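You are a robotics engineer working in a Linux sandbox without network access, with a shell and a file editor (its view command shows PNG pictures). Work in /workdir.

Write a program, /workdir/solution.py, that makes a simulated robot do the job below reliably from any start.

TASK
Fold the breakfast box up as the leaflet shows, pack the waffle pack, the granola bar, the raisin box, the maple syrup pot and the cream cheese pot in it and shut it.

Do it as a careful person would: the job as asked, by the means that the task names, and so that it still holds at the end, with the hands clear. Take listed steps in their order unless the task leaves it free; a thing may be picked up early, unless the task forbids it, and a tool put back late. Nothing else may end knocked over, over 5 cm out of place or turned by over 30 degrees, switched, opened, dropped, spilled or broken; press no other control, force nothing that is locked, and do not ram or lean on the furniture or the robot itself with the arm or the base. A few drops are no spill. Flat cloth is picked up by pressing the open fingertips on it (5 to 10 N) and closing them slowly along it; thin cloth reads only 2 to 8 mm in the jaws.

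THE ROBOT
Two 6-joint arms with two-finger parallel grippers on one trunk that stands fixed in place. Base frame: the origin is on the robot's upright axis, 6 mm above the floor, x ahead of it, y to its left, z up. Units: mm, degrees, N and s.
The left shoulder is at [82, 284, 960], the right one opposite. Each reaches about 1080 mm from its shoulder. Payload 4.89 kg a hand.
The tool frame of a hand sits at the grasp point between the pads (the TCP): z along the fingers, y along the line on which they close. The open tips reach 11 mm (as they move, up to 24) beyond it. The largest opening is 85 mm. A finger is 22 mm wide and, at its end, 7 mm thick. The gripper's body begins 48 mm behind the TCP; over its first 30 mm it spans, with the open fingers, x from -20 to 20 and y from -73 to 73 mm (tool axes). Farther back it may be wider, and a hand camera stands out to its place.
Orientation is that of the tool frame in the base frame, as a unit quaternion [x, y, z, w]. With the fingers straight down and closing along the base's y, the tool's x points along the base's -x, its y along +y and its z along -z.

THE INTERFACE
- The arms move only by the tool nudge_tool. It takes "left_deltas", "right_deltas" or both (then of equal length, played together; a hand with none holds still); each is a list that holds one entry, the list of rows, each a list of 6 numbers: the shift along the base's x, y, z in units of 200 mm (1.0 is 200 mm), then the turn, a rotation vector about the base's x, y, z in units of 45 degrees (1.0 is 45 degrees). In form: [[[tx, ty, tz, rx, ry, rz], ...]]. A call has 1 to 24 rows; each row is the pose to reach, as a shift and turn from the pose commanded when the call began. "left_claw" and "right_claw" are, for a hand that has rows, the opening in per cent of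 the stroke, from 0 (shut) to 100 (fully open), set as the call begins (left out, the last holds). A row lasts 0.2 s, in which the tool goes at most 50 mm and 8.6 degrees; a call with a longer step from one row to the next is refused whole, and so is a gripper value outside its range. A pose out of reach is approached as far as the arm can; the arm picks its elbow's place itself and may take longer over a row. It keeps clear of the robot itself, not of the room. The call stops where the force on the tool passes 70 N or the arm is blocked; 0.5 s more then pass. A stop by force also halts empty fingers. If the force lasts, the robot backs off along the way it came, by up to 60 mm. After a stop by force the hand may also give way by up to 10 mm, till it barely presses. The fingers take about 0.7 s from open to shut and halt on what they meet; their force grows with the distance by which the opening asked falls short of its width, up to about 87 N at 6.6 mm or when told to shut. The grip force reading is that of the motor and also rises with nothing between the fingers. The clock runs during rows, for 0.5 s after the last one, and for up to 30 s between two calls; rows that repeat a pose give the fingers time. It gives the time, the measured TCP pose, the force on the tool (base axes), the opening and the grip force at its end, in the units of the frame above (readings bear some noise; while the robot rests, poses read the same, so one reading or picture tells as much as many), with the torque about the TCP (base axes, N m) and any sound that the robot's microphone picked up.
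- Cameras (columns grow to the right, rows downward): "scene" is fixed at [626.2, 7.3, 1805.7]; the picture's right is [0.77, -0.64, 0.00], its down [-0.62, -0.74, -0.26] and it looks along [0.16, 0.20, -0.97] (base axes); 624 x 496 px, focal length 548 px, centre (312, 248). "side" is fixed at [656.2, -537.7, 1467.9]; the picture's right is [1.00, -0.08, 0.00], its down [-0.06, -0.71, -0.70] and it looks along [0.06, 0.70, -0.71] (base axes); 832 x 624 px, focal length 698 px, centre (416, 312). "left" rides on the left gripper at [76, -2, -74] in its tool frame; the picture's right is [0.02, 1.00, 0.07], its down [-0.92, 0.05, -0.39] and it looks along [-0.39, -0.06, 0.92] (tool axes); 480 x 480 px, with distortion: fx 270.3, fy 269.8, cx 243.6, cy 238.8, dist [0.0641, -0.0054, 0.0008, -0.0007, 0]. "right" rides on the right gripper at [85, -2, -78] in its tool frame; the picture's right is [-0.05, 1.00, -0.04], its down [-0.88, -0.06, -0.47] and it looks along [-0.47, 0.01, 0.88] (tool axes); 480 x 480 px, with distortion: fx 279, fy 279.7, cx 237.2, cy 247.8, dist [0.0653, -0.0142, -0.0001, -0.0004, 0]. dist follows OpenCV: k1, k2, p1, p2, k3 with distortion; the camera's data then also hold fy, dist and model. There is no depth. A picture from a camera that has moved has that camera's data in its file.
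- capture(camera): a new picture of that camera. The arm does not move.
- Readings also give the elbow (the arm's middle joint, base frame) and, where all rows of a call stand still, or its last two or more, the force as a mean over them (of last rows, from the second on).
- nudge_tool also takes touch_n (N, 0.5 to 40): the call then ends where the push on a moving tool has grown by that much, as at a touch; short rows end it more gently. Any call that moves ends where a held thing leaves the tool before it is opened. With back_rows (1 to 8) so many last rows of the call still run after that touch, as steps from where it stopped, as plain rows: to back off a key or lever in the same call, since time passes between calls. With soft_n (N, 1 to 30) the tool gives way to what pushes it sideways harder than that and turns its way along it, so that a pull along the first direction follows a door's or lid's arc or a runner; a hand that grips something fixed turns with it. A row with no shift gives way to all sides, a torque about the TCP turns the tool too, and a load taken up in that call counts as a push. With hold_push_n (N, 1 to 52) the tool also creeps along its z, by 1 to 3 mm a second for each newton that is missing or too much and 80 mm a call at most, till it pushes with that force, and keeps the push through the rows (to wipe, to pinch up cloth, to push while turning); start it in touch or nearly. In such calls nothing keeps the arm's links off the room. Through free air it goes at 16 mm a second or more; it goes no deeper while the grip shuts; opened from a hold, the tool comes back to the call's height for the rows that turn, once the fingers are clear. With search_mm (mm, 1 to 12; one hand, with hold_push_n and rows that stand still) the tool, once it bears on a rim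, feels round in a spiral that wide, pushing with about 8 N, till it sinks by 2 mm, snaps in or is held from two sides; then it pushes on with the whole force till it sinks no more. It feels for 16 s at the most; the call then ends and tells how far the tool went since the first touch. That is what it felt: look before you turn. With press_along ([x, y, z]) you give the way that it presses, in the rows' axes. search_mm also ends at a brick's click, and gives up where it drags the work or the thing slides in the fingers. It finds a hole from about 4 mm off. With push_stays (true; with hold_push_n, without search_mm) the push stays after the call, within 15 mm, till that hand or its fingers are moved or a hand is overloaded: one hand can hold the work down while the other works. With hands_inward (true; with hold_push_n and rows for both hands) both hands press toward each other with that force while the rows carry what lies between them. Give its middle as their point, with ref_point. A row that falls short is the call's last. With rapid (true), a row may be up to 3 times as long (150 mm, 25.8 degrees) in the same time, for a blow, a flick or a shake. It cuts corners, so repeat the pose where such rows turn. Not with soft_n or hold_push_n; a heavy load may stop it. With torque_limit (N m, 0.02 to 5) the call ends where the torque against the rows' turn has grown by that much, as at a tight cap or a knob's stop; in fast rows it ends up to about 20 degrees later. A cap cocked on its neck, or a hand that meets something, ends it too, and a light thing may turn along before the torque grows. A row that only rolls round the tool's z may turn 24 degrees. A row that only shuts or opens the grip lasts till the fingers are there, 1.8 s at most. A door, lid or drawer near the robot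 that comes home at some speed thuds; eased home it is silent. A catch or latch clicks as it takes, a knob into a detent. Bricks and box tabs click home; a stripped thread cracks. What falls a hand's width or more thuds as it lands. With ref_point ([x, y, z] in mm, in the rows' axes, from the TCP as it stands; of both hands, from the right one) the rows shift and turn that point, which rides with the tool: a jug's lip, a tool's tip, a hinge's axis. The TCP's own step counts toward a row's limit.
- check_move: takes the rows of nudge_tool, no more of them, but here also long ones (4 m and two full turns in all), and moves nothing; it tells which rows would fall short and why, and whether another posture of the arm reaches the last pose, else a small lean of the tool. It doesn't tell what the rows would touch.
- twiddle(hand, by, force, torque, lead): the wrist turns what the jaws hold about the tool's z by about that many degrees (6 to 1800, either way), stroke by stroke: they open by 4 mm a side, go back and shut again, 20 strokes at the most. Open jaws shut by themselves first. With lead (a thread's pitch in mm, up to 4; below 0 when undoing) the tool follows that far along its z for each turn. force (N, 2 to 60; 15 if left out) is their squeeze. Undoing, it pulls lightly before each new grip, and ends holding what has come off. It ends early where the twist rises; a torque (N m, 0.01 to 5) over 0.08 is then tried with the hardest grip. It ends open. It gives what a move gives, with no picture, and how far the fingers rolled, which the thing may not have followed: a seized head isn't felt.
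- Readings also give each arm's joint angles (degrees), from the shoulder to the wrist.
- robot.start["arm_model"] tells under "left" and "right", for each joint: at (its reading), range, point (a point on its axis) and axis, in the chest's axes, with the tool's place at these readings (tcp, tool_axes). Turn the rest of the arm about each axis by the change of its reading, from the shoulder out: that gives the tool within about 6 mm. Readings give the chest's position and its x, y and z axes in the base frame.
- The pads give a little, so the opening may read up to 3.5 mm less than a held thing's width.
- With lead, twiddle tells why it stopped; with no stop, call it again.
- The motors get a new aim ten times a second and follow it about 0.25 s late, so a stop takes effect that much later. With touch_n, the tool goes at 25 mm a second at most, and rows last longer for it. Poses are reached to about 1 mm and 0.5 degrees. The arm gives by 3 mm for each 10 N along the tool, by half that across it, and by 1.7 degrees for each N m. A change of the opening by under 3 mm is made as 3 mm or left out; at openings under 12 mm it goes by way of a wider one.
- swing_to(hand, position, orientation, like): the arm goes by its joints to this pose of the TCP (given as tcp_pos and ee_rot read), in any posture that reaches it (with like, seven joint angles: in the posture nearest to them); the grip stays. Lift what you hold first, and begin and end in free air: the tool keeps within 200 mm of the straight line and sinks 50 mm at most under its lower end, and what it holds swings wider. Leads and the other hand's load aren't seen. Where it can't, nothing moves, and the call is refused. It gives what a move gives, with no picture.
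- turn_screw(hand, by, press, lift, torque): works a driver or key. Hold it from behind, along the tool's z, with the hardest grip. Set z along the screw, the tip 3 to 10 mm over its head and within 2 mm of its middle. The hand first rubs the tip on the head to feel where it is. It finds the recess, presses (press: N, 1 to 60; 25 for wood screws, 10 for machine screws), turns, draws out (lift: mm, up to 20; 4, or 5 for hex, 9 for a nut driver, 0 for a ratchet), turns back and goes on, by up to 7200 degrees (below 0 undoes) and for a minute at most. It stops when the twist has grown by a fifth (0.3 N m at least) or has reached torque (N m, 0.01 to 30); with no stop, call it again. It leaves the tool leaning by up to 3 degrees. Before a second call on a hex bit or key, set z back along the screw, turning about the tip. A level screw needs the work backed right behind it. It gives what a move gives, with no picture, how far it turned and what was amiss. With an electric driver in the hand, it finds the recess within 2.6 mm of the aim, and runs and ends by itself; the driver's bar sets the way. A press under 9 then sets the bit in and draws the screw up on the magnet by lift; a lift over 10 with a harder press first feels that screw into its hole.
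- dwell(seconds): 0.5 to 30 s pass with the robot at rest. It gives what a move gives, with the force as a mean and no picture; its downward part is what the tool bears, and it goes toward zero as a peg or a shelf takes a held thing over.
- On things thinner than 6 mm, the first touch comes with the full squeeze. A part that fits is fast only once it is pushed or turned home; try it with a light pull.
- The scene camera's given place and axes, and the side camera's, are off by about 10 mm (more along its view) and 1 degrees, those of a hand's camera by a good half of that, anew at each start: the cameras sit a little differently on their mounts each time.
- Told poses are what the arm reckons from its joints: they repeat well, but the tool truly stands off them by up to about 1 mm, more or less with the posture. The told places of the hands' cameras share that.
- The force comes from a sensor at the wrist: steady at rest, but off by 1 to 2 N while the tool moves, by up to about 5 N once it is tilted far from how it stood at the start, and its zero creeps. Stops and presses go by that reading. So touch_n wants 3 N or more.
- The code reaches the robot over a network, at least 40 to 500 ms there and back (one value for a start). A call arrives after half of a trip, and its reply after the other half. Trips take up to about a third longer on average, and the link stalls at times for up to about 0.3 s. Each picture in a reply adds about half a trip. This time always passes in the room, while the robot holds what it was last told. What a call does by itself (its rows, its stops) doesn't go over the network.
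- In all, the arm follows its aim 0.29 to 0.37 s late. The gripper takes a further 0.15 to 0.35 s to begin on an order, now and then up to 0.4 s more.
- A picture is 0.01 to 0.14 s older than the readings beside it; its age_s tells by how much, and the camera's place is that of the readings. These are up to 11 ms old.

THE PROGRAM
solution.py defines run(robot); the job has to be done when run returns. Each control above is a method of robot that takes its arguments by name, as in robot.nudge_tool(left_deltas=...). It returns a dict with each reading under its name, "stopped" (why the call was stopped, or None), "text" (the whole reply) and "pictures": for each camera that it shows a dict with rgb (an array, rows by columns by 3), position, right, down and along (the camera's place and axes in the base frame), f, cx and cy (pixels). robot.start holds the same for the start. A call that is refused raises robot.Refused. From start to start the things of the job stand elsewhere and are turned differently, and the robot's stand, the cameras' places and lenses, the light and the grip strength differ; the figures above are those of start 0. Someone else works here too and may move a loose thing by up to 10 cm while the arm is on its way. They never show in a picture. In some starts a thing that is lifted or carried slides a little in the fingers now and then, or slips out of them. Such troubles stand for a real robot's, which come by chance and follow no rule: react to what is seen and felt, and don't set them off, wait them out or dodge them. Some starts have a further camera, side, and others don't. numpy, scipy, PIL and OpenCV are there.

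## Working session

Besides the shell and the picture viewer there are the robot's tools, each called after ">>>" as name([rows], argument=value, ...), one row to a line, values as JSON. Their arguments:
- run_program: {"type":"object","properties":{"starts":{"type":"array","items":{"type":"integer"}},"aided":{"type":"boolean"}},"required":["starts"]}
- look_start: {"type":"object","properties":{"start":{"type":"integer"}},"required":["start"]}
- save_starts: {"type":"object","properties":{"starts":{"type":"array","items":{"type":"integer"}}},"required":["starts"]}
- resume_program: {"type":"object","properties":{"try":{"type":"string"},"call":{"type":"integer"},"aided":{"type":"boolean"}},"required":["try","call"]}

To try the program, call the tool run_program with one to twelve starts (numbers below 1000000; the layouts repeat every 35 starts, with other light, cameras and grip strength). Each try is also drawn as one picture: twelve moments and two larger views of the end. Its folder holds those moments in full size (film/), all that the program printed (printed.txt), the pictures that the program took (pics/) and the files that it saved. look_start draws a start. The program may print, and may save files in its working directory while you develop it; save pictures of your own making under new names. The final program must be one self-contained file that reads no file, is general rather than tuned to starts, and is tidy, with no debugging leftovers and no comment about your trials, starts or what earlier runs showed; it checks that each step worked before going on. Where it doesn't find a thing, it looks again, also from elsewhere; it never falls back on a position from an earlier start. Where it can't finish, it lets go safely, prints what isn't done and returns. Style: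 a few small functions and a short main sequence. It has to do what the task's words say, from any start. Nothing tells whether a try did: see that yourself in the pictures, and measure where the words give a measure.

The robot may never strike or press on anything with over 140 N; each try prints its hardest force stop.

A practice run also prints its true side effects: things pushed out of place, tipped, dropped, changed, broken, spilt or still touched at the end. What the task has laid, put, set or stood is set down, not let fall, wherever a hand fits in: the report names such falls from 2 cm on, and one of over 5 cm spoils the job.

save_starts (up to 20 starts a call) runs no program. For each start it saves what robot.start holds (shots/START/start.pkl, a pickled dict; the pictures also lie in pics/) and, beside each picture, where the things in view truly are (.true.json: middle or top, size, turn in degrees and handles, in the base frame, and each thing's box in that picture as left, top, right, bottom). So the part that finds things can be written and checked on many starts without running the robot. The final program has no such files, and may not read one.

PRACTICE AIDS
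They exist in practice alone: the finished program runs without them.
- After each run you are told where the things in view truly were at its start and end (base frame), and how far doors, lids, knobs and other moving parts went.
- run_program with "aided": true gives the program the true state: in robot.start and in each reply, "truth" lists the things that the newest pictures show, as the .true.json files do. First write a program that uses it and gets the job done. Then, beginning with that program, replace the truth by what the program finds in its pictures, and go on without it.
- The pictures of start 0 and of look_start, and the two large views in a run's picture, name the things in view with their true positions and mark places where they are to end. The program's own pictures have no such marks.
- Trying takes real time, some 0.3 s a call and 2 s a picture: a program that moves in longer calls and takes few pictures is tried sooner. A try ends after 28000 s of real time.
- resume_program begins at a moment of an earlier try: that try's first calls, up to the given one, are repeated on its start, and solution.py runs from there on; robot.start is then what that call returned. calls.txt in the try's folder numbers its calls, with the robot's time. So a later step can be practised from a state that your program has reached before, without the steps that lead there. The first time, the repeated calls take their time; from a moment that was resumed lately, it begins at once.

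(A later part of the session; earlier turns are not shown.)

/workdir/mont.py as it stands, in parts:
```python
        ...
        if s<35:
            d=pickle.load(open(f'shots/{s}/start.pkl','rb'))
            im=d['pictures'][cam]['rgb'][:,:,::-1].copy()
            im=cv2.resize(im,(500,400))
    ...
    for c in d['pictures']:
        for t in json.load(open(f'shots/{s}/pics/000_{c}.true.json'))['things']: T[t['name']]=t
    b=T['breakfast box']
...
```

View /workdir/v/scene0.png

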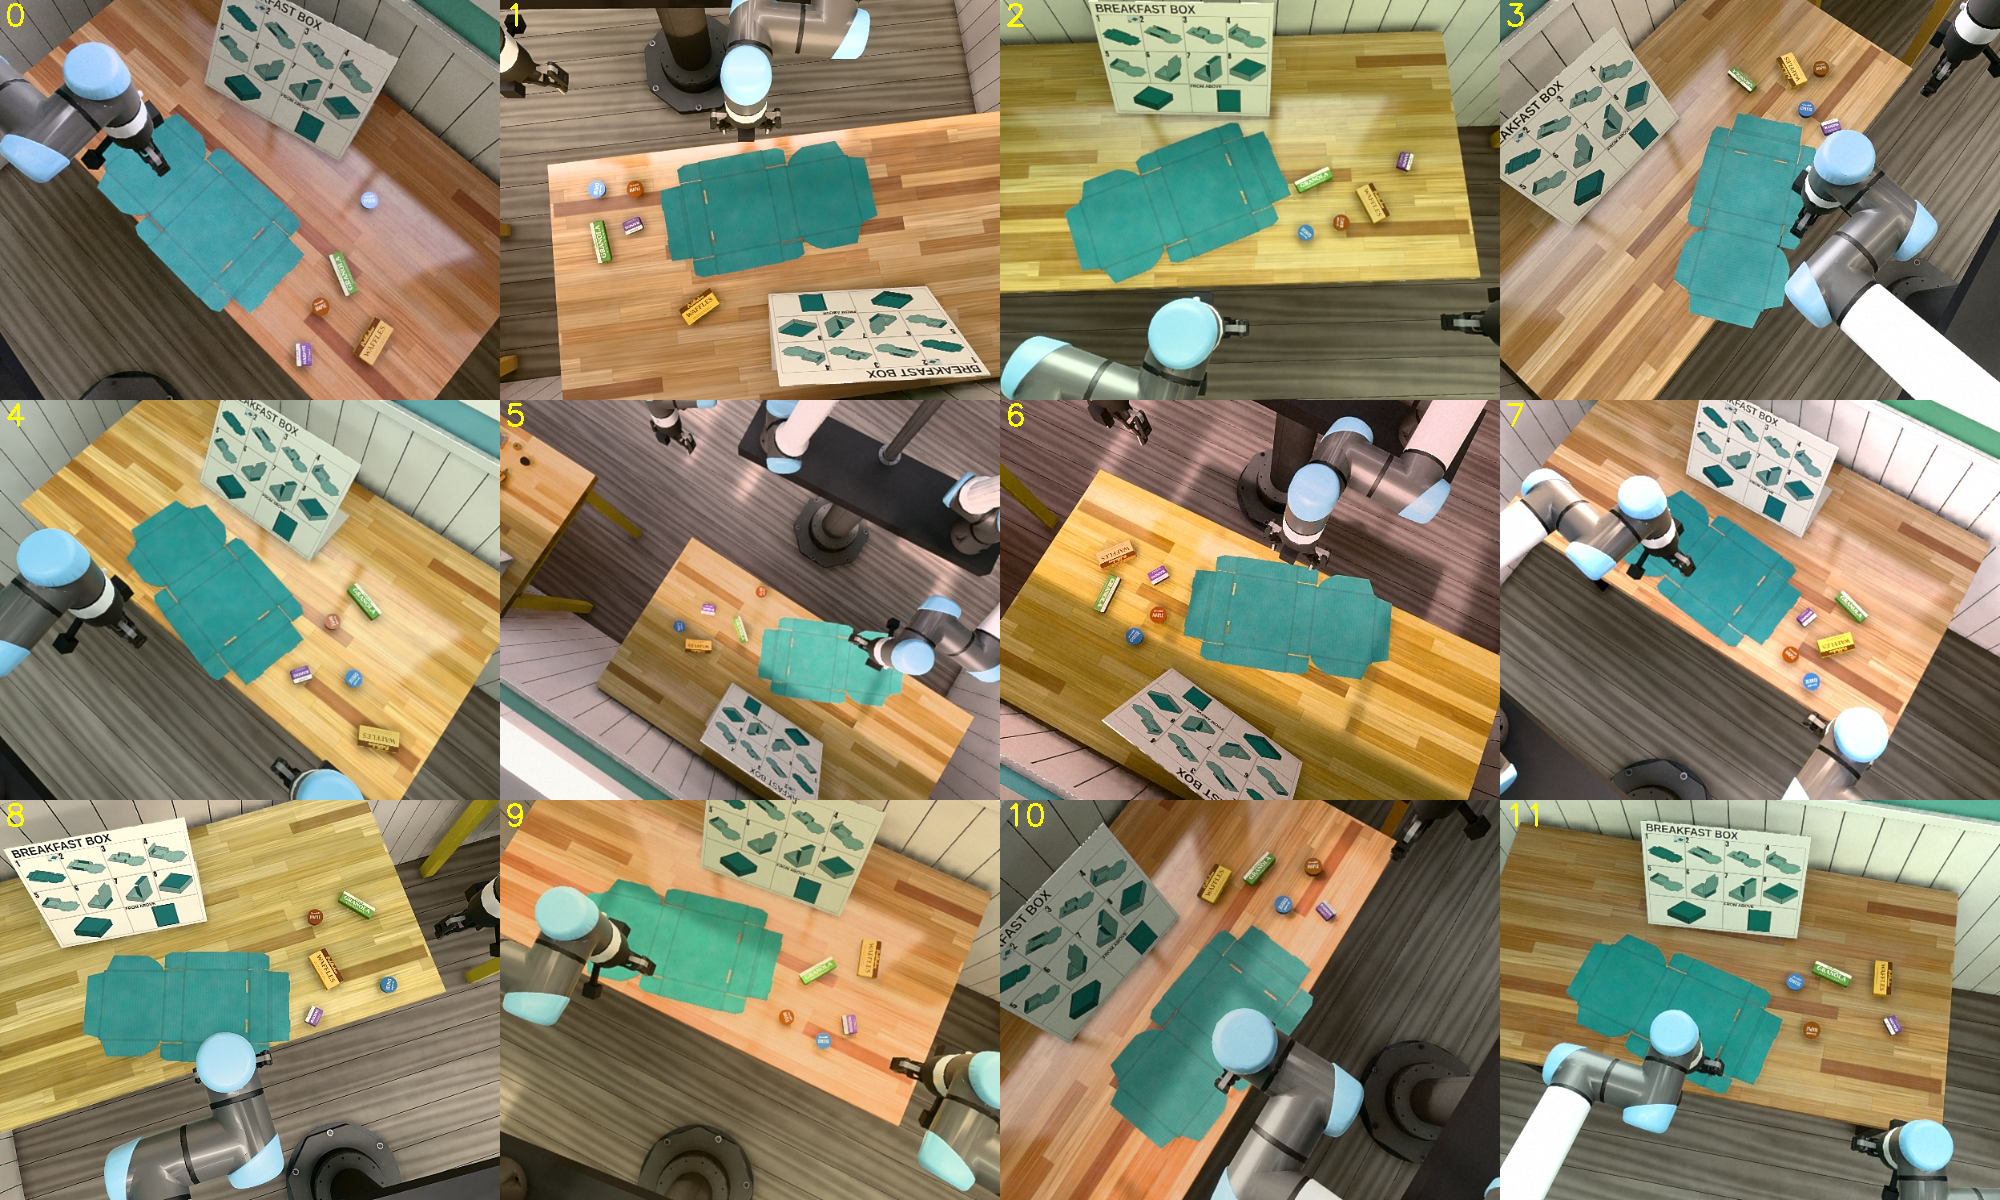

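```bash
cd /workdir && cat > mont2.py <<'E'
import pickle,cv2,numpy as np,json
ims=[]
for s in range(12):
    d=pickle.load(open(f'shots/{s}/start.pkl','rb'))
    im=d['pictures']['side']['rgb'][:,:,::-1].copy()
    im=cv2.resize(im,(500,375))
    cv2.putText(im,str(s),(5,25),0,1,(0,255,255),2)
    ims.append(im)
cv2.imwrite(f'v/side0.png',np.vstack([np.hstack(ims[i:i+4]) for i in range(0,12,4)]))
names=set()
for s in range(35):
    d=pickle.load(open(f'shots/{s}/start.pkl','rb'))
    for c in d['pictures']:
        for t in json.load(open(f'shots/{s}/pics/000_{c}.true.json'))['things']: names.add(t['name'])
    print(s,[(c,d['pictures'][c]['position'].round().tolist(),d['pictures'][c]['f'],d['pictures'][c]['rgb'].shape[:2]) for c in ['scene','side']])
print(names)
E
python3 mont2.py
```

```text
0 [('scene', [626.0, 7.0, 1806.0], 548.2, (496, 624)), ('side', [656.0, -538.0, 1468.0], 697.8, (624, 832))]
1 [('scene', [858.0, 212.0, 1854.0], 520.6, (496, 624)), ('side', [500.0, 880.0, 1545.0], 673.8, (624, 832))]
2 [('scene', [572.0, 44.0, 1837.0], 547.8, (496, 624)), ('side', [639.0, 771.0, 1564.0], 521.2, (624, 832))]
3 [('scene', [567.0, 429.0, 1780.0], 496.0, (496, 624)), ('side', [881.0, -902.0, 1715.0], 857.2, (624, 832))]
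4 [('scene', [538.0, -23.0, 1795.0], 519.8, (496, 624)), ('side', [660.0, 970.0, 1445.0], 601.0, (624, 832))]
5 [('scene', [757.0, -188.0, 2019.0], 395.9, (496, 624)), ('side', [-8.0, -751.0, 2018.0], 766.3, (624, 832))]
6 [('scene', [984.0, 343.0, 1835.0], 501.1, (496, 624)), ('side', [592.0, 831.0, 1599.0], 573.6, (624, 832))]
7 [('scene', [425.0, -213.0, 2097.0], 621.4, (496, 624)), ('side', [374.0, 765.0, 1482.0], 806.5, (624, 832))]
8 [('scene', [496.0, 282.0, 1861.0], 505.5, (496, 624)), ('side', [629.0, 984.0, 1517.0], 590.6, (624, 832))]
9 [('scene', [527.0, -62.0, 1834.0], 510.4, (496, 624)), ('side', [356.0, 832.0, 1361.0], 698.5, (624, 832))]
10 [('scene', [586.0, 362.0, 1769.0], 523.0, (496, 624)), ('side', [188.0, 739.0, 1351.0], 706.8, (624, 832))]
11 [('scene', [413.0, 81.0, 2152.0], 681.4, (496, 624)), ('side', [437.0, 867.0, 1502.0], 605.9, (624, 832))]
12 [('scene', [364.0, -65.0, 2102.0], 681.4, (496, 624)), ('side', [301.0, 1142.0, 1655.0], 828.4, (624, 832))]
13 [('scene', [537.0, 324.0, 1799.0], 443.7, (496, 624)), ('side', [908.0, -613.0, 1591.0], 595.3, (624, 832))]
14 [('scene', [561.0, 212.0, 1866.0], 542.0, (496, 624)), ('side', [715.0, -582.0, 1537.0], 698.6, (624, 832))]
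15 [('scene', [937.0, 181.0, 1826.0], 405.2, (496, 624)), ('side', [343.0, 781.0, 1411.0], 706.5, (624, 832))]
16 [('scene', [529.0, -94.0, 1858.0], 460.2, (496, 624)), ('side', [600.0, 842.0, 1608.0], 679.8, (624, 832))]
17 [('scene', [658.0, 255.0, 1784.0], 425.9, (496, 624)), ('side', [398.0, 875.0, 1712.0], 791.4, (624, 832))]
18 [('scene', [568.0, 362.0, 1812.0], 464.0, (496, 624)), ('side', [468.0, 993.0, 1842.0], 772.4, (624, 832))]
19 [('scene', [440.0, -126.0, 2142.0], 628.1, (496, 624)), ('side', [985.0, -343.0, 1669.0], 684.5, (624, 832))]
20 [('scene', [547.0, -20.0, 1793.0], 493.6, (496, 624)), ('side', [590.0, 726.0, 1632.0], 560.8, (624, 832))]
21 [('scene', [653.0, -148.0, 1809.0], 537.1, (496, 624)), ('side', [613.0, -888.0, 1692.0], 857.2, (624, 832))]
22 [('scene', [562.0, 319.0, 1804.0], 507.7, (496, 624)), ('side', [491.0, 897.0, 1506.0], 697.8, (624, 832))]
23 [('scene', [516.0, -131.0, 1758.0], 470.2, (496, 624)), ('side', [251.0, 632.0, 1435.0], 742.5, (624, 832))]
24 [('scene', [476.0, -196.0, 1796.0], 528.9, (496, 624)), ('side', [440.0, 759.0, 1466.0], 584.4, (624, 832))]
25 [('scene', [850.0, 118.0, 1871.0], 539.8, (496, 624)), ('side', [561.0, -711.0, 1431.0], 750.8, (624, 832))]
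26 [('scene', [888.0, 63.0, 1819.0], 498.4, (496, 624)), ('side', [650.0, 671.0, 1626.0], 583.4, (624, 832))]
27 [('scene', [566.0, -186.0, 1762.0], 460.9, (496, 624)), ('side', [1066.0, -774.0, 1726.0], 857.2, (624, 832))]
28 [('scene', [614.0, -129.0, 1796.0], 452.8, (496, 624)), ('side', [585.0, 766.0, 1582.0], 590.6, (624, 832))]
29 [('scene', [928.0, 186.0, 1854.0], 447.1, (496, 624)), ('side', [327.0, -328.0, 1636.0], 780.6, (624, 832))]
30 [('scene', [519.0, 226.0, 1777.0], 621.3, (496, 624)), ('side', [119.0, 934.0, 1632.0], 857.2, (624, 832))]
31 [('scene', [523.0, 212.0, 1826.0], 498.3, (496, 624)), ('side', [453.0, 799.0, 1382.0], 606.9, (624, 832))]
32 [('scene', [965.0, 121.0, 1938.0], 543.8, (496, 624)), ('side', [300.0, 837.0, 1493.0], 604.0, (624, 832))]
33 [('scene', [498.0, -56.0, 1827.0], 528.2, (496, 624)), ('side', [633.0, 1036.0, 1493.0], 566.6, (624, 832))]
34 [('scene', [592.0, -162.0, 1816.0], 430.4, (496, 624)), ('side', [401.0, 772.0, 1450.0], 680.8, (624, 832))]
{'breakfast box back wall', 'breakfast box left side', 'breakfast box inside', 'maple syrup pot', 'breakfast box left lid wing', 'breakfast box wall top', 'cream cheese pot', 'breakfast box right front ear', 'breakfast box lid', 'waffle pack', 'breakfast box front wall', 'granola bar', 'breakfast box right side', 'breakfast box inner wall', 'breakfast box right back ear', 'breakfast box left back ear', 'raisin box', 'breakfast box lid flap', 'breakfast box', 'breakfast box left front ear', 'breakfast box right lid wing'}
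```

View /workdir/v/side0.png

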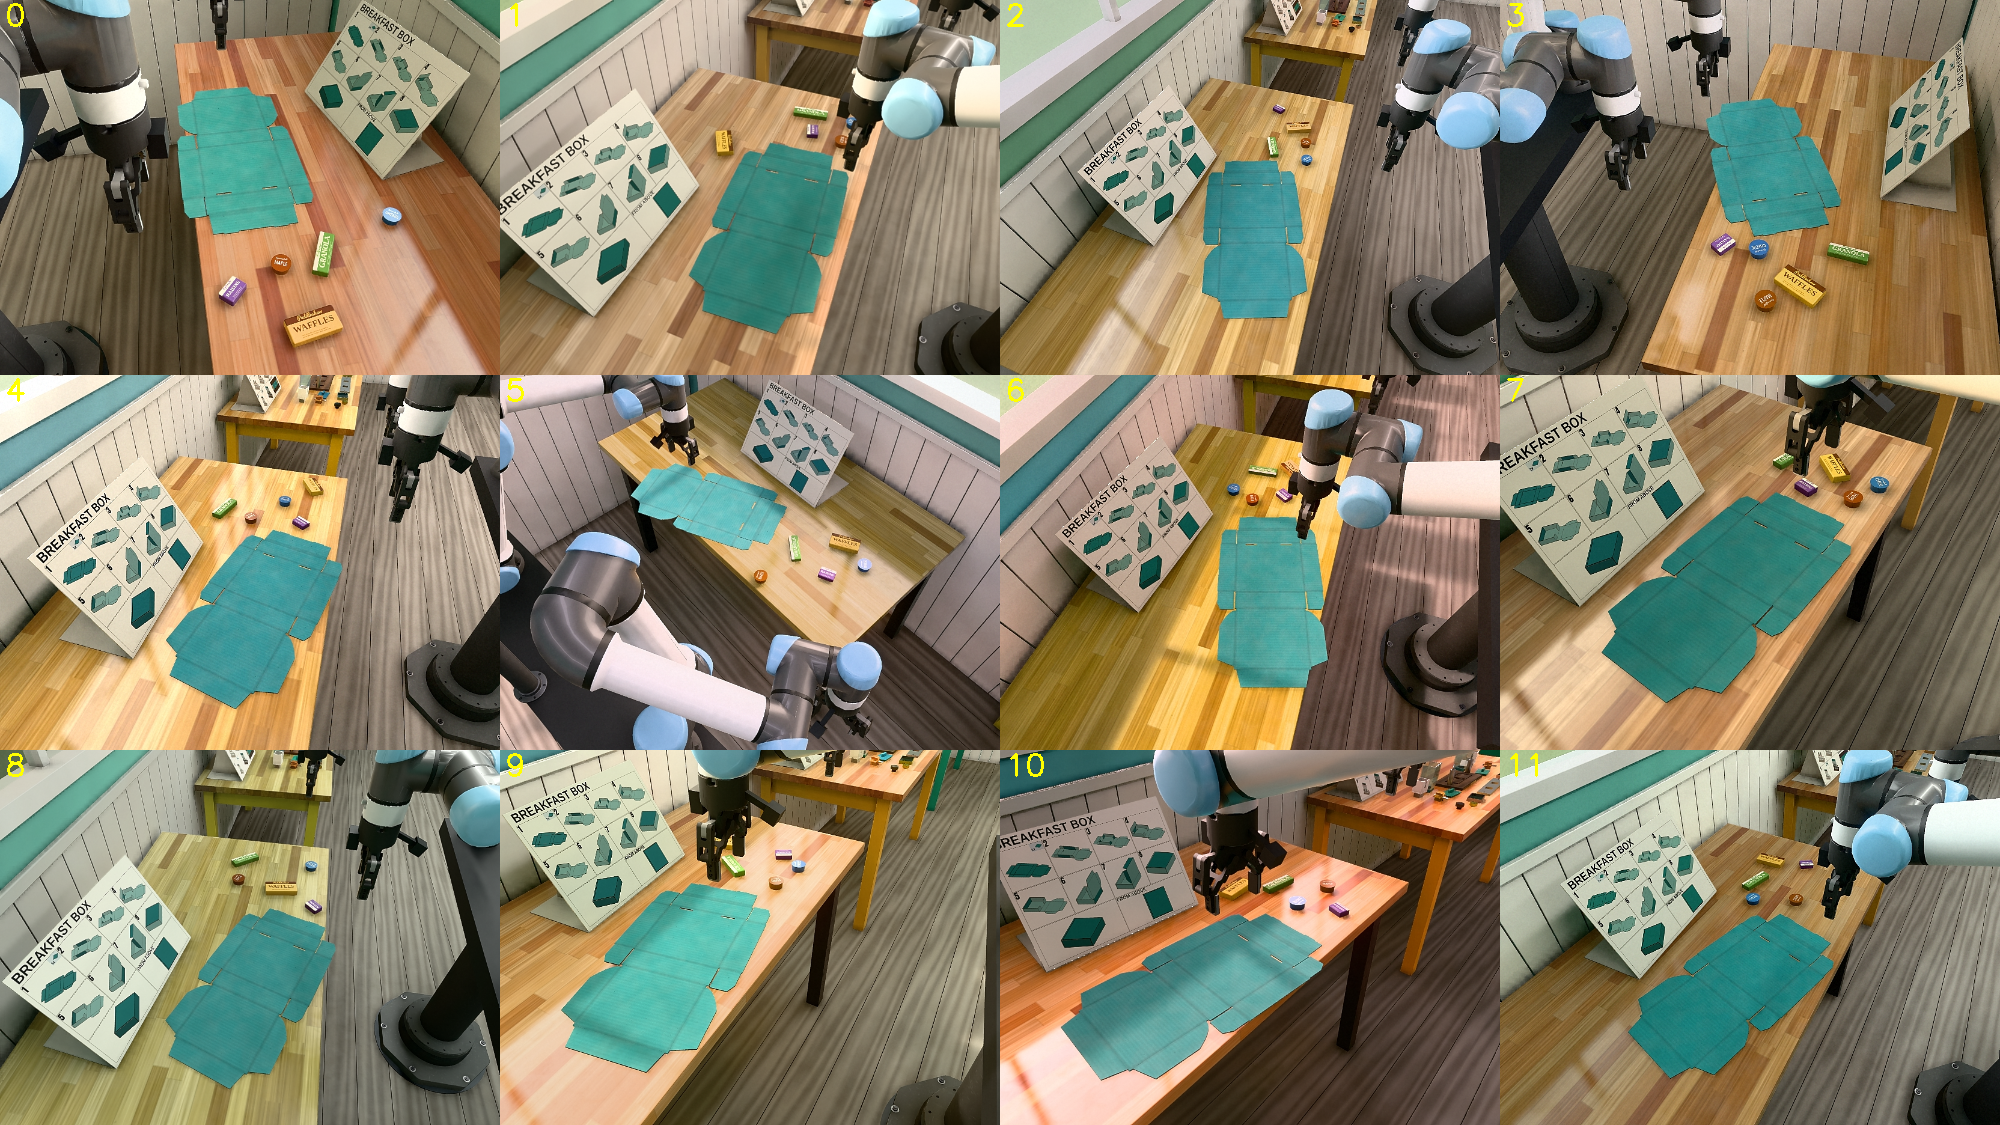

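```bash
cd /workdir && cat > parts.py <<'E'
import pickle,cv2,numpy as np,json
from collections import defaultdict
D=defaultdict(list)
for s in range(35):
    T={}
    for c in ['scene','side','left','right']:
        for t in json.load(open(f'shots/{s}/pics/000_{c}.true.json'))['things']: T[t['name']]=t
    b=T['breakfast box']; c=np.array(b['centre']);
    v=np.array(T['breakfast box lid']['centre'])-c
    a=np.arctan2(v[1],v[0])-np.pi/2
    R=np.array([[np.cos(a),np.sin(a),0],[-np.sin(a),np.cos(a),0],[0,0,1]])
    for n,t in T.items():
        if 'pivot' in t:
            D[n].append(np.r_[R@(t['centre']-c),R@(t['pivot']-c),R@t['axis'],t['now'],t['shut_open'], R@(t['handles'][0]-c) if 'handles' in t else [0,0,0]])
np.set_printoptions(precision=1,suppress=True,linewidth=200)
for n,v in D.items(): print(n,len(v),np.mean(v,0),'\n     sd',np.std(v,0))
E
python3 parts.py
cat > solution.py <<'E'
import numpy as np, json
from scipy.spatial.transform import Rotation as Rot
def run(robot):
    s=robot.start
    print(json.dumps(s.get('truth')))
    st={'r':s}
    def go(h,p,R):
        r=st['r']
        p0=np.array(r[h+'_tcp_pos']);R0=Rot.from_quat(r[h+'_ee_rot'])
        d=np.array(p)-p0; w=(R*R0.inv()).as_rotvec(degrees=True)
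        n=int(max(np.linalg.norm(d)/45,np.linalg.norm(w)/8))+1
        rows=[list(d*k/n/200)+list(w*k/n/45) for k in range(1,n+1)]
        st['r']=robot.nudge_tool(**{h+'_deltas':[rows]})
        print(st['r']['text'], list(st['r']['pictures']))
    D=Rot.from_quat([0,1,0,0])
    go('left',[900,430,960],Rot.from_euler('y',-30,degrees=True)*D)
    robot.capture(camera='left')
    for y in (340,430,520):
        go('left',[1010,y,930],Rot.from_euler('y',-40,degrees=True)*D)
        robot.capture(camera='left')
    go('left',[750,400,950],D)
    for y in (520,370,150):
        go('left',[720,y,880],Rot.from_euler('y',15,degrees=True)*D)
        r=robot.capture(camera='left')
    print(r['text'])
    print(json.dumps(r.get('truth')))
E
```

```text
Traceback (most recent call last):
  File "/workdir/parts.py", line 9, in <module>
    v=np.array(T['breakfast box lid']['centre'])-c
               ~^^^^^^^^^^^^^^^^^^^^^
KeyError: 'breakfast box lid'
```

>>> run_program(starts=[0], aided=true)

```text
start 0: the program ran to its end; ended at 16 s after 15 calls; force stops 0; side effects: none; picture: runs/003_start0/film.png
truly, at the start (base frame, mm): breakfast box middle [710.0, 246.0, 736.0], turned 6.0 degrees; waffle pack middle [809.0, -193.0, 744.0], turned 14.0 degrees; breakfast box inside top [709.0, 248.0, 737.0], turned 6.0 degrees; granola bar middle [861.0, -39.0, 743.0], turned 70.0 degrees; raisin box middle [667.0, -111.0, 744.0], turned 52.0 degrees; maple syrup pot middle [768.0, -60.0, 743.0], turned -18.0 degrees; cream cheese pot middle [1035.0, 48.0, 743.0], turned -37.0 degrees; breakfast box back wall middle [698.0, 364.0, 736.0], turned to -0.0 degrees (shut 90.0, open 0.0); breakfast box lid middle [687.0, 477.0, 736.0], turned to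 0.0 degrees (shut 90.0, open 0.0); breakfast box left back ear middle [571.0, 351.0, 736.0], turned to 0.0 degrees (shut 90.0, open 0.0); breakfast box left lid wing middle [570.0, 469.0, 736.0], turned to 0.0 degrees (shut 90.0, open 0.0); breakfast box right back ear middle [826.0, 376.0, 736.0], turned to 0.0 degrees (shut 90.0, open 0.0); breakfast box right lid wing middle [804.0, 491.0, 736.0], turned to 0.0 degrees (shut 90.0, open 0.0); breakfast box left side middle [582.0, 234.0, 736.0], turned to 0.0 degrees (shut 90.0, open 0.0); breakfast box lid flap middle [677.0, 585.0, 736.0], turned to 0.0 degrees (shut 90.0, open 0.0); breakfast box right side middle [837.0, 259.0, 736.0], turned to 0.0 degrees (shut 90.0, open 0.0)
truly, at the end (base frame, mm): breakfast box middle [710.0, 246.0, 736.0], turned 6.0 degrees; waffle pack middle [809.0, -193.0, 744.0], turned 14.0 degrees; breakfast box inside top [709.0, 248.0, 737.0], turned 6.0 degrees; granola bar middle [861.0, -39.0, 743.0], turned 70.0 degrees; raisin box middle [667.0, -111.0, 744.0], turned 52.0 degrees; maple syrup pot middle [768.0, -60.0, 743.0], turned -18.0 degrees; cream cheese pot middle [1035.0, 48.0, 743.0], turned -37.0 degrees; breakfast box front wall middle [721.0, 129.0, 736.0], turned to -0.0 degrees (shut 90.0, open 0.0); breakfast box wall top middle [724.0, 99.0, 736.0], turned to -0.0 degrees (shut 90.0, open 0.0); breakfast box inner wall middle [727.0, 70.0, 736.0], turned to -0.0 degrees (shut 90.0, open 0.0); breakfast box right front ear middle [848.0, 142.0, 736.0], turned to -0.0 degrees (shut 90.0, open 0.0); breakfast box left front ear middle [593.0, 117.0, 736.0], turned to -0.0 degrees (shut 90.0, open 0.0); breakfast box right side middle [837.0, 259.0, 736.0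], turned to 0.0 degrees (shut 90.0, open 0.0); breakfast box left side middle [582.0, 234.0, 736.0], turned to 0.0 degrees (shut 90.0, open 0.0); breakfast box back wall middle [698.0, 364.0, 736.0], turned to -0.0 degrees (shut 90.0, open 0.0); breakfast box right back ear middle [826.0, 376.0, 736.0], turned to 0.0 degrees (shut 90.0, open 0.0)
truly, parts that move: breakfast box back wall turns from 90 (shut) to 0 (open) degrees: -0 at the start, -0 to -0 on the way, -0 at the end; breakfast box lid turns from 90 (shut) to 0 (open) degrees: 0 at the start, 0 to 0 on the way, 0 at the end; breakfast box left back ear turns from 90 (shut) to 0 (open) degrees: 0 at the start, 0 to 0 on the way, 0 at the end; breakfast box left lid wing turns from 90 (shut) to 0 (open) degrees: 0 at the start, 0 to 0 on the way, 0 at the end; breakfast box right back ear turns from 90 (shut) to 0 (open) degrees: 0 at the start, 0 to 0 on the way, 0 at the end; breakfast box right lid wing turns from 90 (shut) to 0 (open) degrees: 0 at the start, 0 to 0 on the way, 0 at the end; breakfast box left side turns from 90 (shut) to 0 (open) degrees: 0 at the start, 0 to 0 on the way, 0 at the end; breakfast box lid flap turns from 90 (shut) to 0 (open) degrees: 0 at the start, 0 to 0 on the way, 0 at the end
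.0]}, {"name": "breakfast box inside", "top": [709.0, 248.0, 737.0], "size": [176.0, 146.0], "yaw": 6.0}, {"name": "granola bar", "centre": [861.0, -39.0, 743.0], "size": [102.0, 33.0, 18.0], "yaw": 70.0, "tilt": 0, "foot_top_z": [734.0, 753.0]}, {"name": "raisin box", "centre": [667.0, -111.0, 744.0], "size": [48.0, 35.0, 19.0], "yaw": 52.0, "tilt": 0, "foot_top_z": [734.0, 754.0]}, {"name": "maple syrup pot", "centre": [768.0, -60.0, 743.0], "size": [42.0, 42.0, 18.0], "yaw": -18.0, "tilt": 0, "foot_top_z": [734.0, 752.0]}, {"name": "cream cheese pot", "centre": [1035.0, 48.0, 743.0], "size": [42.0, 42.0, 18.0], "yaw": -37.0, "tilt": 0, "foot_top_z": [734.0, 752.0]}, {"name": "breakfast box front wall", "centre": [721.0, 129.0, 736.0], "moves": "turns", "axis": [-1.0, -0.1, 0.0], "pivot": [718.0, 155.0, 736.0], "now": -0.0, "shut_open": [90.0, 0.0]}, {"name": "breakfast box wall top", "centre": [724.0, 99.0, 736.0], "moves": "turns", "axis": [-1.0, -0.1, 0.0], "pivot": [723.0, 103.0, 736.0], "now": -0.0, "shut_open": [90.0, 0.0]}, {"name": "breakfast box inner wall", "centre": [727.0, 70.0, 736.0], "handles": [[728.0, 52.0, 736.0]], "moves": "turns", "axis": [-1.0, -0.1, 0.0], "pivot": [724.0, 96.0, 736.0], "now": -0.0, "shut_open": [90.0, 0.0]}, {"name": "breakfast box right front ear", "centre": [848.0, 142.0, 736.0], "handles": [[846.0, 119.0, 736.0]], "moves": "turns", "axis": [-1.0, -0.1, 0.0], "pivot": [846.0, 171.0, 736.0], "now": -0.0, "shut_open": [90.0, 0.0]}, {"name": "breakfast box left front ear", "centre": [593.0, 117.0, 736.0], "handles": [[606.0, 96.0, 736.0]], "moves": "turns", "axis": [-1.0, -0.1, 0.0], "pivot": [590.0, 146.0, 736.0], "now": -0.0, "shut_open": [90.0, 0.0]}, {"name": "breakfast box right side", "centre": [837.0, 259.0, 736.0], "moves":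 "turns", "axis": [0.1, -1.0, 0.0], "pivot": [811.0, 256.0, 736.0], "now": 0.0, "shut_open": [90.0, 0.0]}, {"name": "breakfast box left side", "centre": [582.0, 234.0, 736.0], "moves": "turns", "axis": [-0.1, 1.0, 0.0], "pivot": [609.0, 237.0, 736.0], "now": 0.0, "shut_open": [90.0, 0.0]}, {"name": "breakfast box back wall", "centre": [698.0, 364.0, 736.0], "moves": "turns", "axis": [1.0, 0.1, 0.0], "pivot": [701.0, 338.0, 736.0], "now": -0.0, "shut_open": [90.0, 0.0]}, {"name": "breakfast box right back ear", "centre": [826.0, 376.0, 736.0], "handles": [[819.0, 398.0, 736.0]], "moves": "turns", "axis": [1.0, 0.1, 0.0], "pivot": [829.0, 347.0, 736.0], "now": 0.0, "shut_open": [90.0, 0.0]}]
```

```bash
cd /workdir && ls runs/003_start0 runs/003_start0/*/; cat runs/003_start0/calls.txt | cut -c1-200; sed -n 2,26p runs/003_start0/printed.txt | cut -c1-300
sed -i "s/    v=np.array(T\['breakfast box lid'\]\['centre'\])-c/    if 'breakfast box lid' not in T: a=np.radians(b['yaw'])\n    else: v=np.array(T['breakfast box lid']['centre'])-c; a=np.arctan2(v[1],v[0])-np.pi\/2/; /^    a=np.arctan2/d" parts.py; python3 parts.py
```

```text
runs/003_start0:
calls.txt
film
film.png
pics
printed.txt
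solution.py

runs/003_start0/film/:
00_0s.png
01_0s.png
02_6s.png
03_6s.png
04_6s.png
05_6s.png
06_12s.png
07_12s.png
08_12s.png
09_12s.png
10_16s.png
11_16s.png

runs/003_start0/pics/:
000_left.json
000_left.png
000_right.json
000_right.png
000_scene.json
000_scene.png
000_side.json
000_side.png
002_left.json
002_left.png
004_left.json
004_left.png
007_left.json
007_left.png
009_left.json
009_left.png
013_left.json
013_left.png
015_left.json
015_left.png
017_left.json
017_left.png
1 2.2 s nudge_tool
2 2.4 s capture
3 4.3 s nudge_tool
4 4.4 s capture
5 6.0 s nudge_tool
6 6.2 s capture
7 7.7 s nudge_tool
8 7.8 s capture
9 10.2 s nudge_tool
10 12.0 s nudge_tool
11 12.1 s capture
12 13.9 s nudge_tool
13 14.0 s capture
14 16.0 s nudge_tool
15 16.1 s capture
time: 2.2
left_tcp_pos: [899.4, 430.4, 959.6]
left_ee_rot: [-0.001, 0.966, -0.001, 0.258]
left_contact_force: [-0.6, -0.3, -0.4]
left_torque: [0.06, -0.12, 0.04]
left_finger_gap: 85.0
left_grip_force: 0.0
left_joint angles: [-11.6, 38.8, 0.0, 77.1, 145.3, 84.2, -10.0]
left_elbow: [322.2, 467.0, 1291.0]
right_tcp_pos: [542.6, -140.6, 1049.0]
right_ee_rot: [0.0, 1.0, 0.0, 0.0]
right_contact_force: [0.3, 0.4, 0.2]
right_torque: [-0.07, 0.04, 0.01]
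right_finger_gap: 85.0
right_grip_force: 0.1
right_joint angles: [16.2, 8.1, 0.0, 95.2, 103.3, 90.0, 16.1]
right_elbow: [115.2, -397.2, 1380.9]
left joints allow a turn about the tool's z of: [160.0, -180.0]
chest position: [-0.0, -0.1, 960.0]
chest axes: [[1.0, 0.0, 0.0001], [0.0, 1.0, 0.0], [-0.0001, 0.0, 1.0]] []
time: 4.3
left_tcp_pos: [1010.1, 339.3, 930.5]
left_ee_rot: [0.0, 0.939, 0.001, 0.343]
left_contact_force: [-0.5, -0.4, 0.0]
left_torque: [0.07, -0.08, 0.05]
breakfast box back wall 35 [  0.  118.3   0.    0.   91.6   0.    1.   -0.    0.    0.   90.    0.    0.    0.    0. ] 
     sd [0.5 0.4 0.  0.5 0.5 0.  0.  0.  0.  0.  0.  0.  0.  0.  0. ]
breakfast box lid 28 [  0.  231.3   0.   -0.  144.6   0.    1.   -0.    0.    0.   90.    0.    0.    0.    0. ] 
     sd [0.  0.4 0.  0.4 0.4 0.  0.  0.  0.  0.  0.  0.  0.  0.  0. ]
breakfast box left back ear 35 [-128.   117.5    0.  -128.9   88.2    0.     1.    -0.     0.     0.    90.     0.  -117.5  140.2    0. ] 
     sd [0.4 0.6 0.  0.4 0.6 0.  0.  0.  0.  0.  0.  0.  0.4 0.6 0. ]
breakfast box left lid wing 34 [-117.8  234.9    0.   -96.9  231.4    0.     0.     1.     0.     0.    90.     0.  -134.1  247.1    0. ] 
     sd [0.7 0.6 0.  0.5 0.5 0.  0.  0.  0.  0.  0.  0.  0.6 0.6 0. ]
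breakfast box right back ear 12 [127.9 117.5   0.  128.6  88.3   0.    1.   -0.    0.    0.   90.    0.  123.8 140.3   0. ] 
     sd [0.3 0.5 0.  0.3 0.4 0.  0.  0.  0.  0.  0.  0.  0.3 0.5 0. ]
breakfast box right lid wing 7 [117.6 234.9   0.   97.1 231.6   0.    0.   -1.    0.    0.   90.    0.  134.  247.1   0. ] 
     sd [0.3 0.3 0.  0.3 0.3 0.  0.  0.  0.  0.  0.  0.  0.4 0.4 0. ]
breakfast box left side 35 [-128.1    0.1    0.  -101.5    0.1    0.     0.     1.     0.     0.    90.     0.     0.     0.     0. ] 
     sd [0.4 0.7 0.  0.5 0.5 0.  0.  0.  0.  0.  0.  0.  0.  0.  0. ]
breakfast box lid flap 11 [  0.2 340.    0.    0.3 317.8   0.    1.   -0.    0.    0.   90.    0.    0.1 354.6   0. ] 
     sd [0.5 0.4 0.  0.5 0.5 0.  0.  0.  0.  0.  0.  0.  0.4 0.5 0. ]
breakfast box right side 12 [128.    0.2   0.  101.4   0.1   0.   -0.   -1.    0.    0.   90.    0.    0.    0.    0. ] 
     sd [0.4 0.5 0.  0.3 0.5 0.  0.  0.  0.  0.  0.  0.  0.  0.  0. ]
breakfast box left front ear 30 [-128.1 -117.5    0.  -128.7  -88.2    0.    -1.     0.     0.     0.    90.     0.  -117.5 -140.2    0. ] 
     sd [0.7 0.5 0.  0.6 0.5 0.  0.  0.  0.  0.  0.  0.  0.7 0.6 0. ]
breakfast box front wall 27 [  -0.  -118.5    0.    -0.1  -91.5    0.    -1.     0.     0.     0.    90.     0.     0.     0.     0. ] 
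     sd [0.6 0.4 0.  0.5 0.4 0.  0.  0.  0.  0.  0.  0.  0.  0.  0. ]
breakfast box wall top 19 [   0.2 -148.1    0.    -0.  -144.6    0.    -1.    -0.     0.     0.    90.     0.     0.     0.     0. ] 
     sd [0.6 0.3 0.  0.6 0.4 0.  0.  0.  0.  0.  0.  0.  0.  0.  0. ]
breakfast box inner wall 17 [   0.1 -177.6    0.     0.1 -151.4    0.    -1.    -0.     0.     0.    90.     0.     0.1 -195.8    0. ] 
     sd [0.8 0.3 0.  0.6 0.4 0.  0.  0.  0.  0.  0.  0.  0.8 0.4 0. ]
breakfast box right front ear 3 [ 127.5 -117.9    0.   128.3  -88.9    0.    -1.    -0.     0.     0.    90.     0.   123.1 -140.9    0. ] 
     sd [0.7 0.8 0.  0.7 0.7 0.  0.  0.  0.  0.  0.  0.  0.9 0.6 0. ]
```

```bash
cd /workdir && cat > m.py <<'E'
import sys,cv2,numpy as np
# m.py out cols scale files...
out,cols,sc=sys.argv[1],int(sys.argv[2]),float(sys.argv[3])
ims=[]
for f in sys.argv[4:]:
    im=cv2.imread(f); im=cv2.resize(im,None,fx=sc,fy=sc,interpolation=cv2.INTER_CUBIC if sc>1 else cv2.INTER_AREA)
    cv2.putText(im,'/'.join(f.split('/')[-3::2]),(4,14),0,.45,(0,255,255),1); ims.append(im)
H=max(i.shape[0] for i in ims);W=max(i.shape[1] for i in ims)
ims=[cv2.copyMakeBorder(i,0,H-i.shape[0],0,W-i.shape[1],0) for i in ims]
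while len(ims)%cols: ims.append(np.zeros_like(ims[0]))
cv2.imwrite(out,np.vstack([np.hstack(ims[i:i+cols]) for i in range(0,len(ims),cols)]))
E
python3 m.py v/a.png 2 2 runs/003_start0/pics/00[2479]_left.png;python3 m.py v/b.png 3 1.3 runs/003_start0/pics/01*_left.png
```

```text
(no output)
```

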